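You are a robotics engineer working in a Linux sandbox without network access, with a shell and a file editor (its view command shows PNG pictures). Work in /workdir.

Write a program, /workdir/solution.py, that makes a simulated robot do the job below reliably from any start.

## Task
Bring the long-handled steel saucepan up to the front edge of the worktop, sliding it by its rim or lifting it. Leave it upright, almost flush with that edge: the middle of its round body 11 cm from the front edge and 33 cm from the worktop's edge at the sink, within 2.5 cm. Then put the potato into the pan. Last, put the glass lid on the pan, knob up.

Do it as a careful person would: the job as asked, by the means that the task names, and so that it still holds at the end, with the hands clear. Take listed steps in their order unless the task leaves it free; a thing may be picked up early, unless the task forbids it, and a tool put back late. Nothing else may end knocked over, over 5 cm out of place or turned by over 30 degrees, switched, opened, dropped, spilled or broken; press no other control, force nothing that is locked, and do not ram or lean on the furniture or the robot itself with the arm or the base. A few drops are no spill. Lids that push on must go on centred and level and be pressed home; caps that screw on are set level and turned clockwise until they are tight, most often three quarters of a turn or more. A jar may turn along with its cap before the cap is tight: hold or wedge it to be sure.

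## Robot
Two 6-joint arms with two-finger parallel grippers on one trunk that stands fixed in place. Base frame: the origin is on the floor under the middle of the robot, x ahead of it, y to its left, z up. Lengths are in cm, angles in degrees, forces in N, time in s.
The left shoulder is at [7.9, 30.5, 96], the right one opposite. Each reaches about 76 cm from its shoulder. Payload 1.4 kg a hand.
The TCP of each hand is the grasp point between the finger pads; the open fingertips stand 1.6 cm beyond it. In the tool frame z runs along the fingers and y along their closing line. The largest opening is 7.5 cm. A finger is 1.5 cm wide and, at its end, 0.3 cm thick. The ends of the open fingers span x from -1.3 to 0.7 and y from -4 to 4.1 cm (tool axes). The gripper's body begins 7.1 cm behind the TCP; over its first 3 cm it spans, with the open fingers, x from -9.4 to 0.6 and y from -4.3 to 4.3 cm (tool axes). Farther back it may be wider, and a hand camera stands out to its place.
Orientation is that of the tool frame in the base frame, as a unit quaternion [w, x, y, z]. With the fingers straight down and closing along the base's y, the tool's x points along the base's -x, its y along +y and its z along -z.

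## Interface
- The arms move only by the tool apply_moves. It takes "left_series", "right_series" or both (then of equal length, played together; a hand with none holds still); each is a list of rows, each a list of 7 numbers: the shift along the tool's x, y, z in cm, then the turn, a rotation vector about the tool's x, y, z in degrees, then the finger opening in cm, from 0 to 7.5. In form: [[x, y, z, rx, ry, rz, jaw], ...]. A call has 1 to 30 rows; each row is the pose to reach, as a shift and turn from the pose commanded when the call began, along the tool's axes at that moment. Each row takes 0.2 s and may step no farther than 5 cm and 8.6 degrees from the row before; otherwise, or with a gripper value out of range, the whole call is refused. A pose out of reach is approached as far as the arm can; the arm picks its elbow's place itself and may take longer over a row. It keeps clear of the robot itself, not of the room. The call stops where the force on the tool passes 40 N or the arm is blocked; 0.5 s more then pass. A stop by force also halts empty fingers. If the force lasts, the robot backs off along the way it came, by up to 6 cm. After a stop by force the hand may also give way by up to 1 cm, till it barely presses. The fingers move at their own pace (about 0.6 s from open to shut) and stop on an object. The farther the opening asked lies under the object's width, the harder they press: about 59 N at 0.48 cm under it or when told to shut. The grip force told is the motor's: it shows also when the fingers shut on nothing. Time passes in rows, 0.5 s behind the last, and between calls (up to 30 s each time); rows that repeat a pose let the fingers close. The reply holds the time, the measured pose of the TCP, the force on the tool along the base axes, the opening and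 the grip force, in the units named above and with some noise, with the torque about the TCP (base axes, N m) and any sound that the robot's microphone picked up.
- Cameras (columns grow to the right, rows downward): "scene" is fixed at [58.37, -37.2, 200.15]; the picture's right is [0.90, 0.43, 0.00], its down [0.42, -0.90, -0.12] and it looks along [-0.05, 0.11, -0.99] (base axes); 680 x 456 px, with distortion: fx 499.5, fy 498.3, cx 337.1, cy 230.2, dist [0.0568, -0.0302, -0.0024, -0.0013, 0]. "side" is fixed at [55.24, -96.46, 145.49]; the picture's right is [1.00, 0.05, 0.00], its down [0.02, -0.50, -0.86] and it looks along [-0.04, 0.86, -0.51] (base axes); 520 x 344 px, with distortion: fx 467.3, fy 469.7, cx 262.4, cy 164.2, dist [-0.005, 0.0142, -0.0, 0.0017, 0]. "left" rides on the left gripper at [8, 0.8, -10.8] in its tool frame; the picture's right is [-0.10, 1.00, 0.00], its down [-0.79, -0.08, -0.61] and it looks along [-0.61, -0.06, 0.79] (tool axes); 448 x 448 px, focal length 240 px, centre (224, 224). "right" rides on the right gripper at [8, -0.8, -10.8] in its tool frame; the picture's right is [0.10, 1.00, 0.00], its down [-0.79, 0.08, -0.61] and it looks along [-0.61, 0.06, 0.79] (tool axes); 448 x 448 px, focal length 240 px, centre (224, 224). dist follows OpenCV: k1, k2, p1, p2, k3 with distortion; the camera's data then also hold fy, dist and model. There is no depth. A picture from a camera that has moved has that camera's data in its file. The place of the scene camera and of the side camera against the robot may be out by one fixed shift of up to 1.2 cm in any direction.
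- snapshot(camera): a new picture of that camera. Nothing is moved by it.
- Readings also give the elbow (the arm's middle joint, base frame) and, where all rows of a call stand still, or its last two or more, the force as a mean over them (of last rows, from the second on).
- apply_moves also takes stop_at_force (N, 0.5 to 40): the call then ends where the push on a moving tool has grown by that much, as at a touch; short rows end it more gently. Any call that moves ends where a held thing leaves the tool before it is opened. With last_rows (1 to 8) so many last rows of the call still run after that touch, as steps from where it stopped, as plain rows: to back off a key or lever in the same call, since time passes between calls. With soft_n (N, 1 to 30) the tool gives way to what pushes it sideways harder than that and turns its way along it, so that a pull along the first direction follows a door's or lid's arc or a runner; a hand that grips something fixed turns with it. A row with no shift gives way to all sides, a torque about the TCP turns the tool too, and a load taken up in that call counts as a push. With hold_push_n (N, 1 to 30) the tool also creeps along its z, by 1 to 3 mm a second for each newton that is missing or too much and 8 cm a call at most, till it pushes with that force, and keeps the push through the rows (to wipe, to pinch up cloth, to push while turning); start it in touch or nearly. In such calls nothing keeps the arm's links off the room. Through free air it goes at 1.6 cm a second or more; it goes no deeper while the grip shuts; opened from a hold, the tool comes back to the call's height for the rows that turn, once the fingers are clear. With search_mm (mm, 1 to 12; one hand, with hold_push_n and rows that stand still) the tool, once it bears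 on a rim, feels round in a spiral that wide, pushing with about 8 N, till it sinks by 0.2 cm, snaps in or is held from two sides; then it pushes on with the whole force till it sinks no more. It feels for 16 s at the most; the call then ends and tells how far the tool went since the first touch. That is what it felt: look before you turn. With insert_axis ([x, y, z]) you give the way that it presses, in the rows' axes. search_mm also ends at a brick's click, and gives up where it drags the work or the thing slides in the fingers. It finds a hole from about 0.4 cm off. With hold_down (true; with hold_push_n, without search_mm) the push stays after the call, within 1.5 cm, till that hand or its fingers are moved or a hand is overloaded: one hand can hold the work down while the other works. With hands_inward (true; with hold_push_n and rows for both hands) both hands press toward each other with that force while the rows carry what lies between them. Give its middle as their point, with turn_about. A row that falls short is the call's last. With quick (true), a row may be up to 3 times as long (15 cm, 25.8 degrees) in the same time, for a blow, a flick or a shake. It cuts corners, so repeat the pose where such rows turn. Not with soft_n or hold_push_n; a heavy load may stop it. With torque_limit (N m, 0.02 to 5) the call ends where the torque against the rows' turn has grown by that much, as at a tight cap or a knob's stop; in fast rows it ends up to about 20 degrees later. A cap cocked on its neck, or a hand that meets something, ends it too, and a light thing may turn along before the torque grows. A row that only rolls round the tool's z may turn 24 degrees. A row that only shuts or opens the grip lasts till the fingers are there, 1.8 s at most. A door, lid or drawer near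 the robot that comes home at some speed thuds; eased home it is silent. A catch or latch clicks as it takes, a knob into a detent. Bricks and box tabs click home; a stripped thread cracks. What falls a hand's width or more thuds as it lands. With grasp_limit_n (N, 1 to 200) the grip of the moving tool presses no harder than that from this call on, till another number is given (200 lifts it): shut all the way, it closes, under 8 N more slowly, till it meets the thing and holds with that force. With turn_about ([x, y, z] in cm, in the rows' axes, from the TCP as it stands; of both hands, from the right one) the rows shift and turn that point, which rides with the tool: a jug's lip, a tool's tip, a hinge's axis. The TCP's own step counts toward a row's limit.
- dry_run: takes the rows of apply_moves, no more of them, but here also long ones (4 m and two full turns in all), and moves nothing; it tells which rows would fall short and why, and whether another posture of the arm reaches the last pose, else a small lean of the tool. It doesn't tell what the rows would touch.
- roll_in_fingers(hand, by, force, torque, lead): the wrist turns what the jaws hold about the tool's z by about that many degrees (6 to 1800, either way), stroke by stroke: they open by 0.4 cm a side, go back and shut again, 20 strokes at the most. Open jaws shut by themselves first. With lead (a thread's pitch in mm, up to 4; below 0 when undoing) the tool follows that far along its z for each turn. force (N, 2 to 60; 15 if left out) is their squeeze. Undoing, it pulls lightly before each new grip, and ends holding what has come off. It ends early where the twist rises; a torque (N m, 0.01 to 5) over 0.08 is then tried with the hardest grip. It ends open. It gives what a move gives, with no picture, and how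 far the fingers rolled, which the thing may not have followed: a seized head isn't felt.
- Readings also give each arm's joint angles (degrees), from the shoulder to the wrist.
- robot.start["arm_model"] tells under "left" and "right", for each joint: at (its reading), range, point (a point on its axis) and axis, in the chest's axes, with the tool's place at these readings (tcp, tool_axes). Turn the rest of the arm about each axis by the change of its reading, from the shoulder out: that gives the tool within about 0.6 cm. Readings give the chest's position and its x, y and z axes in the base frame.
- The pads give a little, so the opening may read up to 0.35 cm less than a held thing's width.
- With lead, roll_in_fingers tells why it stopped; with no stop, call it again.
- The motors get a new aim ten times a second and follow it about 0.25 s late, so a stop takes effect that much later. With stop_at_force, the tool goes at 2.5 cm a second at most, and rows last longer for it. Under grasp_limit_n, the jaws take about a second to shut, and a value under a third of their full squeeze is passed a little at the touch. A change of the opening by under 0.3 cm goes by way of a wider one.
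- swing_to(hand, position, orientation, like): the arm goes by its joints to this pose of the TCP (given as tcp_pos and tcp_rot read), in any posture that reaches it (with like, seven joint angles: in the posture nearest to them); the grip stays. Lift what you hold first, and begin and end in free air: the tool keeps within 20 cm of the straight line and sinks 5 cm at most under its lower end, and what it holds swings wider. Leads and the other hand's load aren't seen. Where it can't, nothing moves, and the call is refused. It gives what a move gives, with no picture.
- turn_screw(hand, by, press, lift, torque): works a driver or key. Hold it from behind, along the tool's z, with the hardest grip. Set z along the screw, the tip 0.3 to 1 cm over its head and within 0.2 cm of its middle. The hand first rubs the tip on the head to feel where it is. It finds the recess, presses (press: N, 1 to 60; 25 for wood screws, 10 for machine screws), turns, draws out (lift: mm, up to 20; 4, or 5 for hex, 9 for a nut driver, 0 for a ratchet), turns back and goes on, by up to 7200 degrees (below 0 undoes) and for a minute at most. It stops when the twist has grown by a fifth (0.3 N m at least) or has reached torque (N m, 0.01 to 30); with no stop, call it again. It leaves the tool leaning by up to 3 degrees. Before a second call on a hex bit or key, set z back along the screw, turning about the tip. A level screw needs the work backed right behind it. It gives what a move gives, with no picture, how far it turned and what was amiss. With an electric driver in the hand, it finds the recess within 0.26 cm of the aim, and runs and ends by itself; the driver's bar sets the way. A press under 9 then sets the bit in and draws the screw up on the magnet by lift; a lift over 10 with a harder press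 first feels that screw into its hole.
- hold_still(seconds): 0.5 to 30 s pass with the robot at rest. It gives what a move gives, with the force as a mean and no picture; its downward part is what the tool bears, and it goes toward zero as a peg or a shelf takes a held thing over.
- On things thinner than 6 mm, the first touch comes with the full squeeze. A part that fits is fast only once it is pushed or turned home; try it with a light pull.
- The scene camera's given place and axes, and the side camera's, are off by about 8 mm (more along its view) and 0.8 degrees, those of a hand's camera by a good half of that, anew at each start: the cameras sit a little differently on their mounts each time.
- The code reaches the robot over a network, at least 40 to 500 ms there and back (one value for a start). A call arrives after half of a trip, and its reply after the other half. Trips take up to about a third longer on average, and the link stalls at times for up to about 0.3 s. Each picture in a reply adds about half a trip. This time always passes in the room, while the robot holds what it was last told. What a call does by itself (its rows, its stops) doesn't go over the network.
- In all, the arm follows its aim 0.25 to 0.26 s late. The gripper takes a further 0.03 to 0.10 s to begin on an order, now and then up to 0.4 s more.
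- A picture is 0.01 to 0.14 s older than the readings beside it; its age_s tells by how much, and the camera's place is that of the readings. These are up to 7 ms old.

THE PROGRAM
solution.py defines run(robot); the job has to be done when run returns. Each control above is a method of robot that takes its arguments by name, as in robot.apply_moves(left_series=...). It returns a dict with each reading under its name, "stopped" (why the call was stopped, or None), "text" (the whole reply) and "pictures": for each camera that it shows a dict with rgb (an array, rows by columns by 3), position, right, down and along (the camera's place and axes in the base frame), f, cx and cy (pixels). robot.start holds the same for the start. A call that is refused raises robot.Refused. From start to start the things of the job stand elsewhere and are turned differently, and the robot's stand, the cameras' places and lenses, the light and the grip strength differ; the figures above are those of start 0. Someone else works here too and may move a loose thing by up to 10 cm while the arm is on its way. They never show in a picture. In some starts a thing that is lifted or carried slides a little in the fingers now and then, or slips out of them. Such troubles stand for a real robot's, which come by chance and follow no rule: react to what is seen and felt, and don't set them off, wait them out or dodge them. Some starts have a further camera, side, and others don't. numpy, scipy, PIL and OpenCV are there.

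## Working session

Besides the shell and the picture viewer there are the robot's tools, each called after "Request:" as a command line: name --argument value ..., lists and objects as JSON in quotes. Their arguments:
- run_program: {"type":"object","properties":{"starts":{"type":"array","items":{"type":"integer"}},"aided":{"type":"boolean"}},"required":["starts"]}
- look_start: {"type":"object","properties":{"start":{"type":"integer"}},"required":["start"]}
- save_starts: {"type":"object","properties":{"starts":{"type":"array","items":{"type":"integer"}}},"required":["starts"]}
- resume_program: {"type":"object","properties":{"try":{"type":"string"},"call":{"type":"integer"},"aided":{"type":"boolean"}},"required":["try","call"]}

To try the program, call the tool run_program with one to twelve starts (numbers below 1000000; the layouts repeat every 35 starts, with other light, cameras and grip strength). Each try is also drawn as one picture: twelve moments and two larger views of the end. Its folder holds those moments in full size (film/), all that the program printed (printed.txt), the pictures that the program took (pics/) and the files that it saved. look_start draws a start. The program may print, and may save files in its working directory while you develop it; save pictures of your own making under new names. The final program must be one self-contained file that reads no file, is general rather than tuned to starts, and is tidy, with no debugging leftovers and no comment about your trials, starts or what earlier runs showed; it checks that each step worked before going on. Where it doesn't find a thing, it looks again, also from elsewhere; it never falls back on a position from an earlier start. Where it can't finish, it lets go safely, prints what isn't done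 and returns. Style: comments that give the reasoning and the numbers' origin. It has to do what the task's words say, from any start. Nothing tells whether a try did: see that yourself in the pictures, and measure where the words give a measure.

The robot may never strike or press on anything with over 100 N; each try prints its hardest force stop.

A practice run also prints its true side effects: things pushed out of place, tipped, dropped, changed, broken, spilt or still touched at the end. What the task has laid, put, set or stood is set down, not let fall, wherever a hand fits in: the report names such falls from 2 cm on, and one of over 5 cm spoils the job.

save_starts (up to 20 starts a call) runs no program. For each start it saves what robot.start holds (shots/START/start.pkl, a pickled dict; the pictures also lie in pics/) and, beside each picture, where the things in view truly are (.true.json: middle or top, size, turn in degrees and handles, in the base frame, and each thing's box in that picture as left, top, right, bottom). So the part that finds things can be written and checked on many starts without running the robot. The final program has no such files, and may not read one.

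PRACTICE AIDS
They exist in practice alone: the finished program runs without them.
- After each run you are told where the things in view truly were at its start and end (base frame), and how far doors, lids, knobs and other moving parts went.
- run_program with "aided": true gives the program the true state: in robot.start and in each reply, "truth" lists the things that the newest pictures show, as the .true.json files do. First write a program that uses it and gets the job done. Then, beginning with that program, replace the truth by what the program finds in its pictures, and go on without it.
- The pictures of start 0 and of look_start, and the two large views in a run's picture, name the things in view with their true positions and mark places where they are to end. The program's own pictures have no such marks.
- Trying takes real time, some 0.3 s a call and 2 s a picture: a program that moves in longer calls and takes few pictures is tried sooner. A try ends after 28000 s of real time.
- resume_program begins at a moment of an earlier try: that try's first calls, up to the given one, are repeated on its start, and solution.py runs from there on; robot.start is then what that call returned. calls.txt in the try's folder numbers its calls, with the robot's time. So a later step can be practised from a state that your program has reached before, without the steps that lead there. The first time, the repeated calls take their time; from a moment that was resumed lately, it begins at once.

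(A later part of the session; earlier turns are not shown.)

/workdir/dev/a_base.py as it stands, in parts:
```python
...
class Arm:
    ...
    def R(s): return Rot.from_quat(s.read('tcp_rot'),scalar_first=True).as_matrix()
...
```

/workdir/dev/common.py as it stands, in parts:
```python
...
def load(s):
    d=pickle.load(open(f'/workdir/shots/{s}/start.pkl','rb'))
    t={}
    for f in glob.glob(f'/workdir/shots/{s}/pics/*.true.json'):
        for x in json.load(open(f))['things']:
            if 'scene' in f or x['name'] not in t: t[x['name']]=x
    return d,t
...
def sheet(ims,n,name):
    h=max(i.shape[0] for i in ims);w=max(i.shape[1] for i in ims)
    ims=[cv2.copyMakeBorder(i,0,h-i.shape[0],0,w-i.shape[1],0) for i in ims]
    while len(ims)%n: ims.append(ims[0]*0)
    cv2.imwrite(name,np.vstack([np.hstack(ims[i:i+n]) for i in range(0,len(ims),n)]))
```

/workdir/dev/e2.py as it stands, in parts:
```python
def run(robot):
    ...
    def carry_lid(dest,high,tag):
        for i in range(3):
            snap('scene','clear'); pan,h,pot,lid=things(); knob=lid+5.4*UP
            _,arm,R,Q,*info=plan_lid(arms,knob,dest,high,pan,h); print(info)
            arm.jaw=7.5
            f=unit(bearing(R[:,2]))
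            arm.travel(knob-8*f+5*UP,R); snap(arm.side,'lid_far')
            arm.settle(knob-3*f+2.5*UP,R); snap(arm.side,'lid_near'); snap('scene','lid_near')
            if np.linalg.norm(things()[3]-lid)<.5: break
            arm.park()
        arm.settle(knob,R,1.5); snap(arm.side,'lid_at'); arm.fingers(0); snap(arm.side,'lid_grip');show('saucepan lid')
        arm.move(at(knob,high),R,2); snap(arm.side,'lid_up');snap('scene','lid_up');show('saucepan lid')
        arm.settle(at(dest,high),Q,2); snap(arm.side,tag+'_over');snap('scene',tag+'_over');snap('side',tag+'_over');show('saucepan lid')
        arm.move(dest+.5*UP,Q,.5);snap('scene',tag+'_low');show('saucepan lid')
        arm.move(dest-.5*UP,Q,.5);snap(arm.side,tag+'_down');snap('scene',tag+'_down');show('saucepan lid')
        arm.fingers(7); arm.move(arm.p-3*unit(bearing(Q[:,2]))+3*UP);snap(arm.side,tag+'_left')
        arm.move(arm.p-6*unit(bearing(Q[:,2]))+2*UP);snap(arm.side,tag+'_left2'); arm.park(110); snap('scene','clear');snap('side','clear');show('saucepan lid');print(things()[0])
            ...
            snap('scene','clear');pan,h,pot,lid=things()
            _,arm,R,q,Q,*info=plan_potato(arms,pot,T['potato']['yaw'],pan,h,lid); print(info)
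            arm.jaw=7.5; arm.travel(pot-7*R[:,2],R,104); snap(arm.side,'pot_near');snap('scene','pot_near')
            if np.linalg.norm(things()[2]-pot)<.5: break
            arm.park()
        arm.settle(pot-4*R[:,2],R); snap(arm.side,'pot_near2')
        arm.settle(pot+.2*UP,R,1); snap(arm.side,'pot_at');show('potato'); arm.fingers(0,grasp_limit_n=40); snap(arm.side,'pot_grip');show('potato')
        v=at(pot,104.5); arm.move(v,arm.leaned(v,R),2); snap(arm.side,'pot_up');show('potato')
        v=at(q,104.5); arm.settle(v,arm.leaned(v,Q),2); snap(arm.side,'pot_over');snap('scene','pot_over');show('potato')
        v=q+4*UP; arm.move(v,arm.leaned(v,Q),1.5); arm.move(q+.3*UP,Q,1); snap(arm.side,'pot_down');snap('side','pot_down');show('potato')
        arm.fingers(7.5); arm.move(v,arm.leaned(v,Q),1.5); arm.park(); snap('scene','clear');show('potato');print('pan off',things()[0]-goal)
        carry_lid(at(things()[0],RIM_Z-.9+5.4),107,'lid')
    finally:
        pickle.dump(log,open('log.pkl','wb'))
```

```bash
cd /workdir/runs; grep -v "to \[ *23.2" 005_start23/printed.txt | sed "s/'size': \[[^]]*\], //; s/'handles.*//; s/'name': //" | sed -n '12,62p' | cut -c1-200
```

```text
  right t 26.9 to [ 44. -20. 106.] err [ 0.02  0.09 -0.12] [-0.22  0.28  0.27] F [8.3, 1.6, 4.7] w 7.52  
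  right t 27.9 to [ 44.02 -19.91 107.  ] err [-0.04  0.04 -0.5 ] [-0.2   1.34 -0.06] F [4.6, 1.8, 3.3] w 7.52  
{'side': 1, 'off': 30, 'tilt': 55, 's': np.float64(26.168790913628605), 'c': np.float64(2.5023042886478284), 'free': np.float64(18.039934640057524)} 30.0
  right t 35.1 to [ 54.73 -26.89 109.  ] err [-0.25 -0.57  0.29] [ 0.4  -0.78 -0.86] F [-10.8, -2.3, -8.1] w 7.52  
  right t 35.9 to [ 54.73 -26.89 109.  ] err [ 0.09  0.13 -0.08] [0.16 0.41 0.41] F [-9.7, -1.2, -7.1] w 7.52  
  right t 36.7 to [ 54.73 -26.89 109.  ] err [ 0.09  0.05 -0.42] [-0.24  0.65  0.15] F [3.6, -1.3, 1.5] w 7.52  
  right t 38.7 to [ 63.13 -19.62 104.1 ] err [-0.3  -0.11  0.48] [-0.35 -0.16 -0.45] F [0.7, -1.6, 0.8] w 5.03  
  right t 39.5 to [ 63.13 -19.62 104.1 ] err [ 0.   -0.    0.11] [ 0.19 -0.38 -0.04] F [-12.5, -0.1, -4.9] w 5.03  
  right t 41.5 to [ 64.79 -18.51  98.1 ] err [0.11 0.21 0.45] [ 0.13 -0.4   0.87] F [-0.3, -0.8, 0.8] w 5.03  
  right t 42.3 to [ 64.79 -18.51  98.1 ] err [-0.09  0.05 -0.37] [0.03 0.49 0.27] F [1.8, -0.5, 2.5] w 5.03  
  right t 43.1 to [ 64.79 -18.51  98.1 ] err [-0.05 -0.08 -0.34] [-0.05  0.41 -0.07] F [-2.0, -0.3, -2.0] w 5.03  
  right fingers 0 0.96 26.0 [ 65.34 -18.7   98.39] [0.3, 0.9, 0.9] None
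TRUE {'saucepan', 'centre': [68.8, -34.5, 94.9], 'yaw': -91.0, 'tilt': 1, 'foot_top_z': [89.5, 100.2], 
  right t 49.8 to [ 50.64 -16.77  98.1 ] err [ 1.89 -0.67  0.64] [-1.2  -3.79 -0.97] F [7.9, -1.2, -0.3] w 0.76  
TRUE {'saucepan', 'centre': [60.3, -31.9, 94.8], 'yaw': -75.0, 'tilt': 3, 'foot_top_z': [88.9, 100.8], 
  right t 53.4 to [ 36.87 -15.47  98.1 ] err [-0.19 -0.    1.32] [ 0.15 -0.75 -0.11] F [7.4, -2.8, 1.5] w 0.76  
TRUE {'saucepan', 'centre': [47.7, -27.2, 94.9], 'yaw': -60.0, 'tilt': 7, 'foot_top_z': [87.8, 101.9], 
  right t 54.4 to [ 36.87 -15.47  98.1 ] err [-0.17  0.05  1.14] [ 0.44 -0.93  0.12] F [0.1, -1.8, 5.8] w 0.76  
  right t 55.2 to [ 36.87 -15.47  98.1 ] err [-0.06  0.31  0.84] [ 0.57 -1.64  0.71] F [-2.4, -0.8, 9.8] w 0.79  
  right t 56.5 to [ 36.87 -15.47  98.1 ] err [0.36 0.45 0.2 ] [ 0.59 -1.7   1.33] F [-3.7, -0.7, 7.4] w 0.81  
  right fingers 4 4.07 0.1 [ 36.04 -14.92  96.87] [-2.0, -0.3, 3.5] None
  right t 59.7 to [ 36.04 -14.92 102.87] err [-0.76 -0.26 -1.66] [-0.6   4.83  0.  ] F [-1.8, -0.1, -2.6] w 4.03  
  right t 60.7 to [ 35.28 -15.18 107.  ] err [ 0.06 -0.03  0.44] [ 0.14 -0.04  0.01] F [-4.2, 1.5, -5.3] w 4.03  
TRUE {'saucepan', 'centre': [48.2, -26.6, 94.9], 'yaw': -60.0, 'tilt': 0, 'foot_top_z': [90.0, 99.7], 
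pan off [0.05 0.59 0.  ]
[array([ 0.  ,  0.  ,  0.  , 11.54,  7.8 ]), array([ 5.  ,  0.  ,  1.  , 16.36,  1.48])]
  right t 68.2 to [ 38.7 -46.9 104. ] err [-0.21 -0.68  0.33] [-0.82 -0.58 -0.67] F [1.0, -3.0, 1.8] w 7.52  
  right t 69.2 to [ 38.7 -46.9  99.6] err [ 0.06  0.24 -0.07] [ 0.36  0.06 -0.08] F [-5.1, 2.8, -3.6] w 7.52  
  right t 70.0 to [ 38.7 -46.9  99.6] err [0.11 0.02 0.  ] [ 0.05 -0.1  -0.23] F [-2.4, 1.5, -0.9] w 7.52  
  right t 71.3 to [ 38.7 -46.9  96.6] err [0.23 0.   0.08] [ 0.1   0.05 -0.08] F [4.8, -4.2, 2.9] w 7.52  
  right t 72.1 to [ 38.7 -46.9  96.6] err [ 0.02 -0.04 -0.22] [0.2  0.36 0.28] F [5.2, -3.6, 2.6] w 7.52  
  right t 73.0 to [ 38.7 -46.9  96.6] err [-0.04 -0.07 -0.21] [0.2  0.36 0.18] F [3.8, -1.8, 0.2] w 7.52  
  right t 74.5 to [ 38.7 -46.9  92.8] err [-0.02 -0.1   0.33] [-0.4  -0.47  0.03] F [3.3, -2.4, 2.0] w 7.52  
  right t 75.3 to [ 38.7 -46.9  92.8] err [-0.1   0.01  0.22] [-0.2  -0.36  0.13] F [-1.7, 0.7, 0.4] w 7.52  
  right t 76.2 to [ 38.7 -46.9  92.8] err [-0.01 -0.01  0.19] [-0.3  -0.41 -0.23] F [-0.8, 0.1, 0.7] w 7.52  
TRUE {'potato', 'centre': [38.7, -46.9, 92.6], 'yaw': -125.0, 'tilt': 0, 'foot_top_z': [90.0, 95.3]}
  right fingers 0 6.29 36.4 [ 38.73 -46.93  93.  ] [0.3, -0.7, 2.5] None
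TRUE {'potato', 'centre': [38.3, -46.7, 92.6], 'yaw': -125.0, 'tilt': 9, 'foot_top_z': [89.3, 96.0]}
  right t 80.1 to [ 38.7 -46.9 104.5] err [ 0.03 -0.19 -1.5 ] [ 0.65  2.03 -0.25] F [1.3, -0.1, -2.4] w 6.29  
TRUE {'potato', 'centre': [38.2, -46.9, 102.4], 'yaw': -125.0, 'tilt': 15, 'foot_top_z': [98.7, 106.0]}
  right t 85.8 to [ 43.09 -19.68 104.5 ] err [-0.11 -0.04  0.81] [-0.12 -0.97 -0.3 ] F [-1.3, 0.2, -2.5] w 6.29  
  right t 86.6 to [ 43.09 -19.68 104.5 ] err [-0.14  0.04  0.3 ] [-0.21 -0.41 -0.17] F [3.1, 0.0, 2.5] w 6.29  
  right t 87.4 to [ 43.09 -19.68 104.5 ] err [-0.09  0.05 -0.25] [-0.38  0.62  0.05] F [-1.0, -0.5, -2.7] w 6.29  
TRUE {'potato', 'centre': [43.8, -19.8, 103.9], 'yaw': 16.0, 'tilt': 15, 'foot_top_z': [100.0, 107.9]}
  right t 89.3 to [ 43.09 -19.68  97.5 ] err [2.08 0.47 2.92] [ 2.03 -8.05  0.3 ] F [2.9, 0.4, 11.8] w 6.27  
  right t 91.5 to [ 43.09 -19.68  93.8 ] err [1.74 0.71 5.39] [ 5.74 -9.76  0.36] F [2.0, -3.3, 30.9] w 6.27  
TRUE {'potato', 'centre': [46.0, -19.3, 101.0], 'yaw': 24.0, 'tilt': 42, 'foot_top_z': [95.3, 106.6]}
  right fingers 7.5 7.52 0.3 [ 40.8  -17.67  94.81] [-1.2, -2.6, 0.0] stopped in row 4 (right hand): the force on the tool passed its limit at 40 N (the readings are from after the stop); the commande
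  right t 94.5 to [ 43.09 -19.68  97.5 ] err [-0.42  0.59 -0.49] [1.34 0.32 0.27] F [-2.2, 0.0, -1.5] w 7.52  
  right t 95.9 to [ 42.67 -19.09 107.  ] err [ 0.44  0.04 -0.54] [-0.56  1.16 -0.1 ] F [-5.0, -1.1, -5.0] w 7.52  
TRUE {'potato', 'centre': [49.9, -23.9, 92.8], 'yaw': 161.0, 'tilt': 157, 'foot_top_z': [89.0, 96.6]}
```

View /workdir/runs/005_start23/film.png

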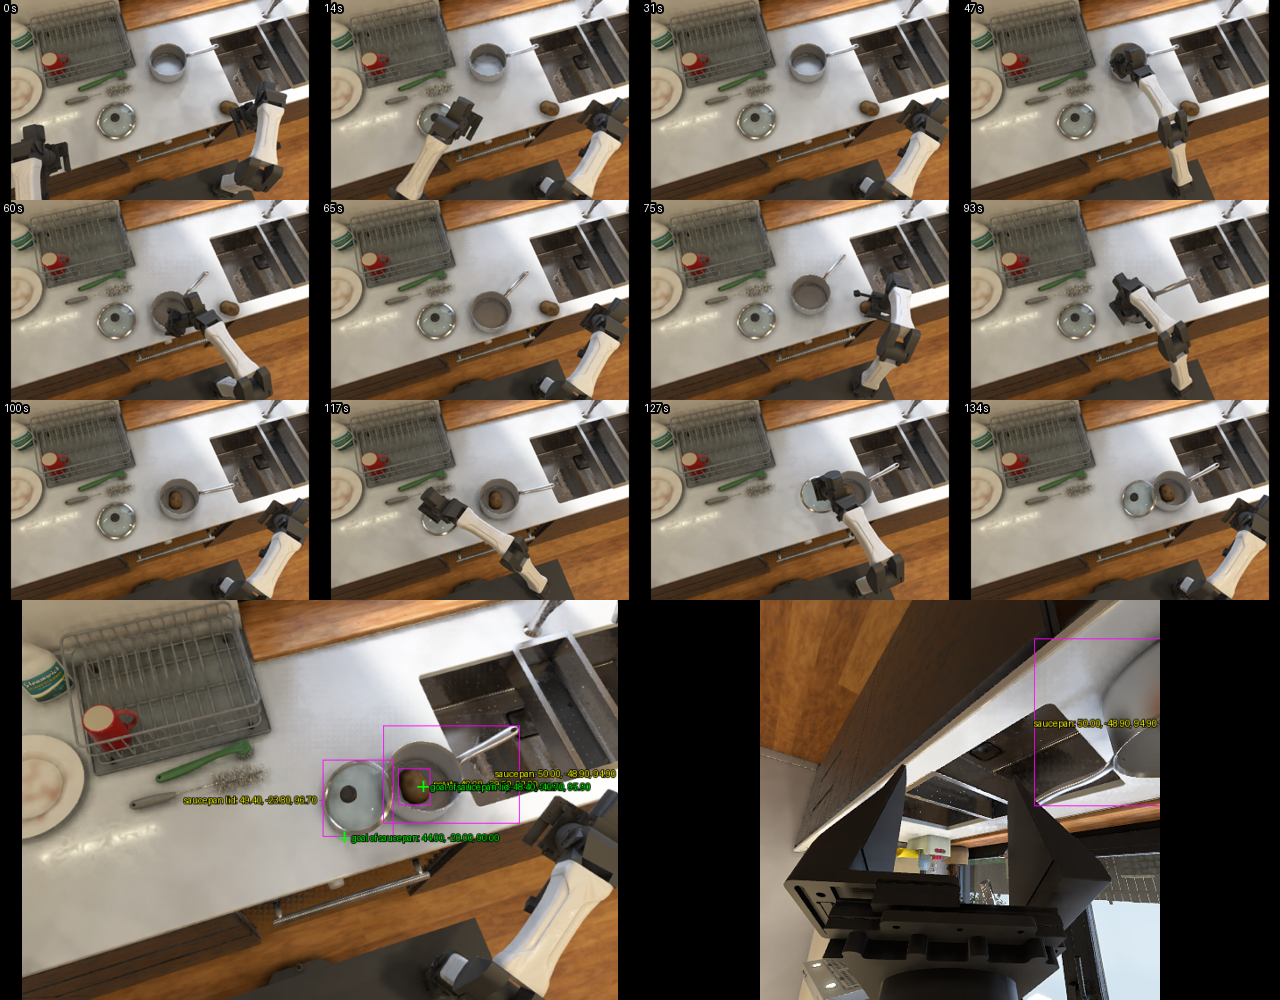

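```bash
cd /workdir/dev && cat >> common.py <<'E'
from scipy.spatial.transform import Rotation as Rot
def logs(pat='00[45]*'):
    for f in sorted(glob.glob(f'/workdir/runs/{pat}/log.pkl')):
        yield f.split('/')[-2],pickle.load(open(f,'rb'))
def tcp(e,h=None):
    h=h or e['cam']; return np.array(e['st'][h+'_tcp_pos']),Rot.from_quat(e['st'][h+'_tcp_rot'],scalar_first=True).as_matrix()
def crop(im,u,v,s,n=400):
    M=np.array([[s/n,0,u-s/2],[0,s/n,v-s/2]]); return cv2.warpAffine(np.ascontiguousarray(im[:,:,::-1]),M,(n,n),flags=cv2.INTER_CUBIC|cv2.WARP_INVERSE_MAP),(lambda uv:(np.asarray(uv)-[u-s/2,v-s/2])*n/s)
E
cat > t4.py <<'E'
from common import *
from scipy.ndimage import map_coordinates
rows=[];ims=[]
for name,L in logs():
    for h in('left','right'):
        E=[e for e in L if e['cam']==h and e['st'][h+'_gripper_width']>7.3]
        if not E: continue
        g=np.max([cv2.GaussianBlur(e['pic']['rgb'].astype(np.float32).mean(2),(0,0),.5) for e in E if e['tag'] in('cal','pot_near')],0)
        e=E[0];c=e['pic'];p,R=tcp(e); o=R.T@(c['position']-p);A=R.T@np.array([c['right'],c['down'],c['along']]).T
        m=(g<85).astype(np.uint8); out=[]
        for u0,u1,sg in((110,200,-1),(250,340,1)):
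            sub=m[160:262,u0:u1]; n,lab=cv2.connectedComponents(sub); k=np.bincount(lab[-1][lab[-1]>0]).argmax(); vs,us=np.nonzero(lab==k); v=vs.min(); u=us[vs<=v+1].mean()
            def ray(u,v): return A@np.array([(u+u0-224)/c['f'],(v+160-224)/c['f'],1])
            d=ray(u,v-.5); tip=o+d*(1.6-o[2])/d[2]; inn=[];ou=[]
            for dv in (4,10,20,30,40):
                uu=us[vs==v+dv]; a,b=(uu.max()+.5,uu.min()-.5) if sg<0 else (uu.min()-.5,uu.max()+.5)
                inn.append(ray(a,v+dv)); ou.append(ray(b,v+dv))
            out.append((tip,np.array(inn),np.array(ou),d))
        rows.append((h,o,out)); print(name,h,o,out[0][0][:2],out[1][0][:2],c['f'])
for h in('left','right'):
  r=[x for x in rows if x[0]==h];o=np.mean([x[1] for x in r],0)
  for i,sg in((0,-1),(1,1)):
    print(h,sg,'tip',np.mean([x[2][i][0] for x in r],0),np.std([x[2][i][0] for x in r],0))
    dt=np.mean([x[2][i][3] for x in r],0)
    d=np.median([x[2][i][1]-x[2][i][3] for x in r],0)+dt; print(' inner',(o+d*((sg*3.75-o[1])/d[:,1])[:,None]).round(2).tolist())
    d=np.median([x[2][i][2]-x[2][i][3] for x in r],0)+dt; print(' outer',(o+d*((.5-o[0])/d[:,0])[:,None]).round(2).tolist())
E
python3 t4.py
```

```text
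004_start4 left [  8.05   0.77 -10.68] [-0.04 -4.13] [0.35 5.28] 239.8
004_start4 right [  8.02  -0.8  -10.8 ] [ 0.44 -3.92] [0.43 3.92] 239.8
005_start10 left [  7.98   0.78 -10.7 ] [ 1.12 -4.13] [1.12 3.84] 239.8
005_start10 right [  7.98  -0.75 -10.77] [-0.13 -3.9 ] [-0.05  3.75] 239.8
005_start11 left [  7.99   0.74 -10.66] [ 1.   -3.94] [1.08 4.01] 239.8
005_start11 right [  7.98  -0.76 -10.77] [ 0.35 -3.71] [0.33 4.24] 239.8
005_start14 left [  8.     0.8  -10.69] [ 0.13 -4.17] [0.14 3.87] 239.8
005_start14 right [  8.    -0.75 -10.78] [ 0.92 -4.86] [0.98 3.68] 239.8
005_start16 left [  7.98   0.72 -10.72] [ 1.29 -6.65] [0.68 3.71] 239.8
005_start16 right [  7.97  -0.77 -10.77] [-0.   -4.17] [0.01 4.26] 239.8
005_start18 left [  8.     0.79 -10.63] [ 0.76 -3.47] [0.75 3.9 ] 239.8
005_start18 right [  7.97  -0.75 -10.79] [ 0.52 -4.17] [0.57 4.08] 239.8
005_start2 left [  8.05   0.73 -10.69] [ 1.12 -3.85] [1.19 4.33] 239.8
005_start2 right [  7.96  -0.78 -10.76] [ 0.67 -4.05] [0.63 1.77] 239.8
005_start23 left [  7.99   0.79 -10.7 ] [ 1.13 -3.54] [1.23 4.18] 239.8
005_start23 right [  8.09  -0.78 -10.72] [ 1.2  -4.03] [1.14 3.72] 239.8
005_start26 left [  8.01   0.74 -10.73] [ 0.81 -4.07] [0.75 3.46] 239.8
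005_start26 right [  7.98  -0.8  -10.8 ] [ 0.77 -4.21] [0.76 3.32] 239.8
005_start27 left [  8.04   0.78 -10.67] [ 0.31 -4.3 ] [0.24 3.55] 239.8
005_start27 right [  7.98  -0.78 -10.72] [ 0.37 -3.51] [0.43 4.14] 239.8
005_start31 left [  8.03   0.77 -10.74] [ 0.43 -3.71] [0.59 4.11] 239.8
005_start31 right [  8.    -0.81 -10.77] [ 1.1  -3.87] [1.08 3.92] 239.8
005_start7 left [  8.01   0.77 -10.66] [ 0.17 -4.05] [0.18 3.77] 239.8
005_start7 right [  8.02  -0.76 -10.75] [ 1.19 -4.01] [1.21 3.81] 239.8
005_start8 left [  8.06   0.75 -10.68] [ 0.49 -3.38] [0.46 4.86] 239.8
005_start8 right [  8.    -0.83 -10.73] [ 1.11 -4.18] [1.06 3.45] 239.8
left -1 tip [ 0.67 -4.11  1.6 ] [0.43 0.79 0.  ]
 inner [[0.72, -3.75, 1.0], [0.28, -3.75, 1.01], [-0.23, -3.75, 0.7], [-0.62, -3.75, 0.23], [-1.07, -3.75, -0.15]]
 outer [[0.5, -4.39, 1.42], [0.5, -4.51, 0.8], [0.5, -4.68, -0.14], [0.5, -4.88, -0.98], [0.5, -5.8, -1.66]]
left 1 tip [0.67 4.07 1.6 ] [0.38 0.49 0.  ]
 inner [[0.83, 3.75, 0.89], [0.37, 3.75, 1.0], [-0.19, 3.75, 0.79], [-0.52, 3.75, 0.27], [-0.92, 3.75, -0.14]]
 outer [[0.5, 4.31, 1.35], [0.5, 4.43, 0.68], [0.5, 4.58, -0.32], [0.5, 4.82, -1.23], [0.5, 5.16, -2.04]]
right -1 tip [ 0.65 -4.05  1.6 ] [0.43 0.31 0.  ]
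 inner [[0.77, -3.75, 0.95], [0.32, -3.75, 1.04], [-0.17, -3.75, 0.73], [-0.61, -3.75, 0.35], [-1.02, -3.75, -0.06]]
 outer [[0.5, -4.3, 1.32], [0.5, -4.42, 0.64], [0.5, -4.61, -0.37], [0.5, -4.85, -1.28], [0.5, -5.22, -2.11]]
right 1 tip [0.66 3.7  1.6 ] [0.4  0.62 0.  ]
 inner [[-0.0, 3.75, 2.14], [-0.5, 3.75, 2.18], [-1.07, 3.75, 1.84], [-1.48, 3.75, 1.31], [-2.02, 3.75, 0.93]]
 outer [[0.5, 3.97, 1.4], [0.5, 4.12, 0.78], [0.5, 4.29, -0.17], [0.5, 4.5, -1.01], [0.5, 4.8, -1.77]]
```

```bash
cd /workdir/dev && cat > vis0.py <<'E'
import numpy as np, cv2
from scipy.spatial.transform import Rotation as Rot
UP=np.array([0,0,1.])
class View:
    def __init__(s,pic,shift=0.):
        s.rgb=pic['rgb']; s.eye=np.array(pic['position'],float)+shift
        s.axes=np.array([pic['right'],pic['down'],pic['along']],float)
        s.K=np.array([[pic['f'],0,pic['cx']-.5],[0,pic.get('fy',pic['f']),pic['cy']-.5],[0,0,1]]); s.dist=np.array(pic.get('dist',np.zeros(5)),float)
        s._e={}
    def project(s,P):
        c=(np.asarray(P)-s.eye)@s.axes.T; z=np.maximum(c[...,2],.1); x=np.clip(c[...,0]/z,-1.5,1.5); y=np.clip(c[...,1]/z,-1.5,1.5)
        if s.dist.any():
            k1,k2,p1,p2,k3=s.dist; r=np.minimum(x*x+y*y,1.5); g=1+r*(k1+r*(k2+r*k3))
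            x,y=x*g+2*p1*x*y+p2*(r+2*x*x),y*g+p1*(r+2*y*y)+2*p2*x*y
        return s.K[0,0]*x+s.K[0,2]+1j*(s.K[1,1]*y+s.K[1,2])
    def rays(s,px):
        px=np.atleast_1d(px); xy=cv2.undistortPoints(np.c_[px.real,px.imag][:,None].astype(float),s.K,s.dist)[:,0]
        return np.c_[xy,np.ones(len(xy))]@s.axes
    def edges(s,blur):
        if not s._e:
            im=cv2.GaussianBlur(np.log(s.rgb.astype(np.float32)+25),(0,0),.7)
            g=(cv2.Scharr(im,-1,1,0)+1j*cv2.Scharr(im,-1,0,1))/32
            q=(g*g).mean(2); d=np.sqrt(q)*4000
            thin=cv2.Canny(d.real.astype(np.int16),d.imag.astype(np.int16),20,20,L2gradient=True)>0
            s._e[0]=thin*q/(np.abs(q)+.015**2)
        if blur not in s._e:
            e=s._e[0]; b=cv2.GaussianBlur(np.dstack([e.real,e.imag]).astype(np.float32),(0,0),blur)*blur*2.5
            b=cv2.resize(b,None,fx=3,fy=3,interpolation=cv2.INTER_CUBIC); b=b[...,0]+1j*b[...,1]; b/=np.maximum(1,np.abs(b)/1.2); b[[0,-1]]=0;b[:,[0,-1]]=0
            s._e[blur]=b
        return s._e[blur]
    def support(s,P,T,blur):
        a=s.project(P); d=s.project(P+.05*T)-a; E=s.edges(blur)
        u=np.clip(a.real*3+1.5,0,E.shape[1]-1).astype(int); v=np.clip(a.imag*3+1.5,0,E.shape[0]-1).astype(int)
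        return -(E[v,u]*np.conj(d)/(d+1e-9)).real
def circle(r,z,n=48):
    a=np.arange(n)*2*np.pi/n; c,s=np.cos(a),np.sin(a)
    return np.c_[r*c,r*s,np.full(n,z),-s,c,0*a]
def flanks(eye,r,zs):
    d=np.hypot(*eye[:2])
    if d<r+1: return np.zeros((0,6))
    b=np.arctan2(eye[1],eye[0]); o=np.arccos(r/d)
    return np.array([[r*np.cos(a),r*np.sin(a),z,0,0,1] for a in (b-o,b+o) for z in zs])
def fit(view,model,origin,spread,tilt,pivot=None,R0=np.eye(3),blurs=(3,1.6,.9),seed=0,pop=80,gens=25):
    rng=np.random.default_rng(seed); lever=np.zeros(3) if pivot is None else origin-pivot
    def poses(z):
        w=z[:,3:]*np.radians(tilt); return origin+z[:,:3]*spread+np.cross(w,lever),Rot.from_rotvec(w*[1,1,0]).as_matrix()@R0
    def score(z,M,blur):
        c,R=poses(z); Rt=R.transpose(0,2,1)
        return view.support(M[:,:3]@Rt+c[:,None],M[:,3:]@Rt,blur).mean(1)-.003*(z*z).sum(1)
    z=rng.normal(size=(2500,6)); z[0]=0; best=z[:1]
    for blur in blurs:
        c,R=poses(best); M=model((view.eye-c[0])@R[0])
        f=score(z,M,blur); k=np.argsort(-f)[:pop]; z,f=z[k],f[k]
        for g in range(gens):
            i,j=rng.integers(pop,size=(2,pop)); top=np.argsort(-f)[rng.integers(pop//5,size=pop)]; F=rng.uniform(.3,1,(pop,1))
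            y=z+F*(z[top]-z+z[i]-z[j])+rng.normal(size=z.shape)*.003*blur; h=score(y,M,blur); b=h>f; z[b],f[b]=y[b],h[b]
        best=z[[f.argmax()]]
    c,R=poses(best); return c[0],R[0],f.max()
E
cat > t5.py <<'E'
from common import *; from vis0 import *
from scipy.optimize import least_squares
import time
ims=[]
for name,L in logs('004*'):
    e=[e for e in L if e['tag']=='pot_near'][0];v=View(e['pic']);p,R=tcp(e)
    for u in (140,305):
        im,f=crop(v.rgb,u,235,120,600);ims.append(im)
    e=[e for e in L if e['tag']=='lid_near'][0];v=View(e['pic']); im,f=crop(v.rgb,220,190,120,600);ims.append(im)
    for tag in('lid_at','pot_over','pan_far'):
        e=[e for e in L if e['tag']==tag][0];v=View(e['pic']);v.edges(1); ims.append(cv2.resize(np.dstack([(np.abs(v._e[0])*255).astype(np.uint8)]*3),(600,600)))
sheet(ims,3,'o.png')
E
python3 t5.py
```

```text
(no output)
```

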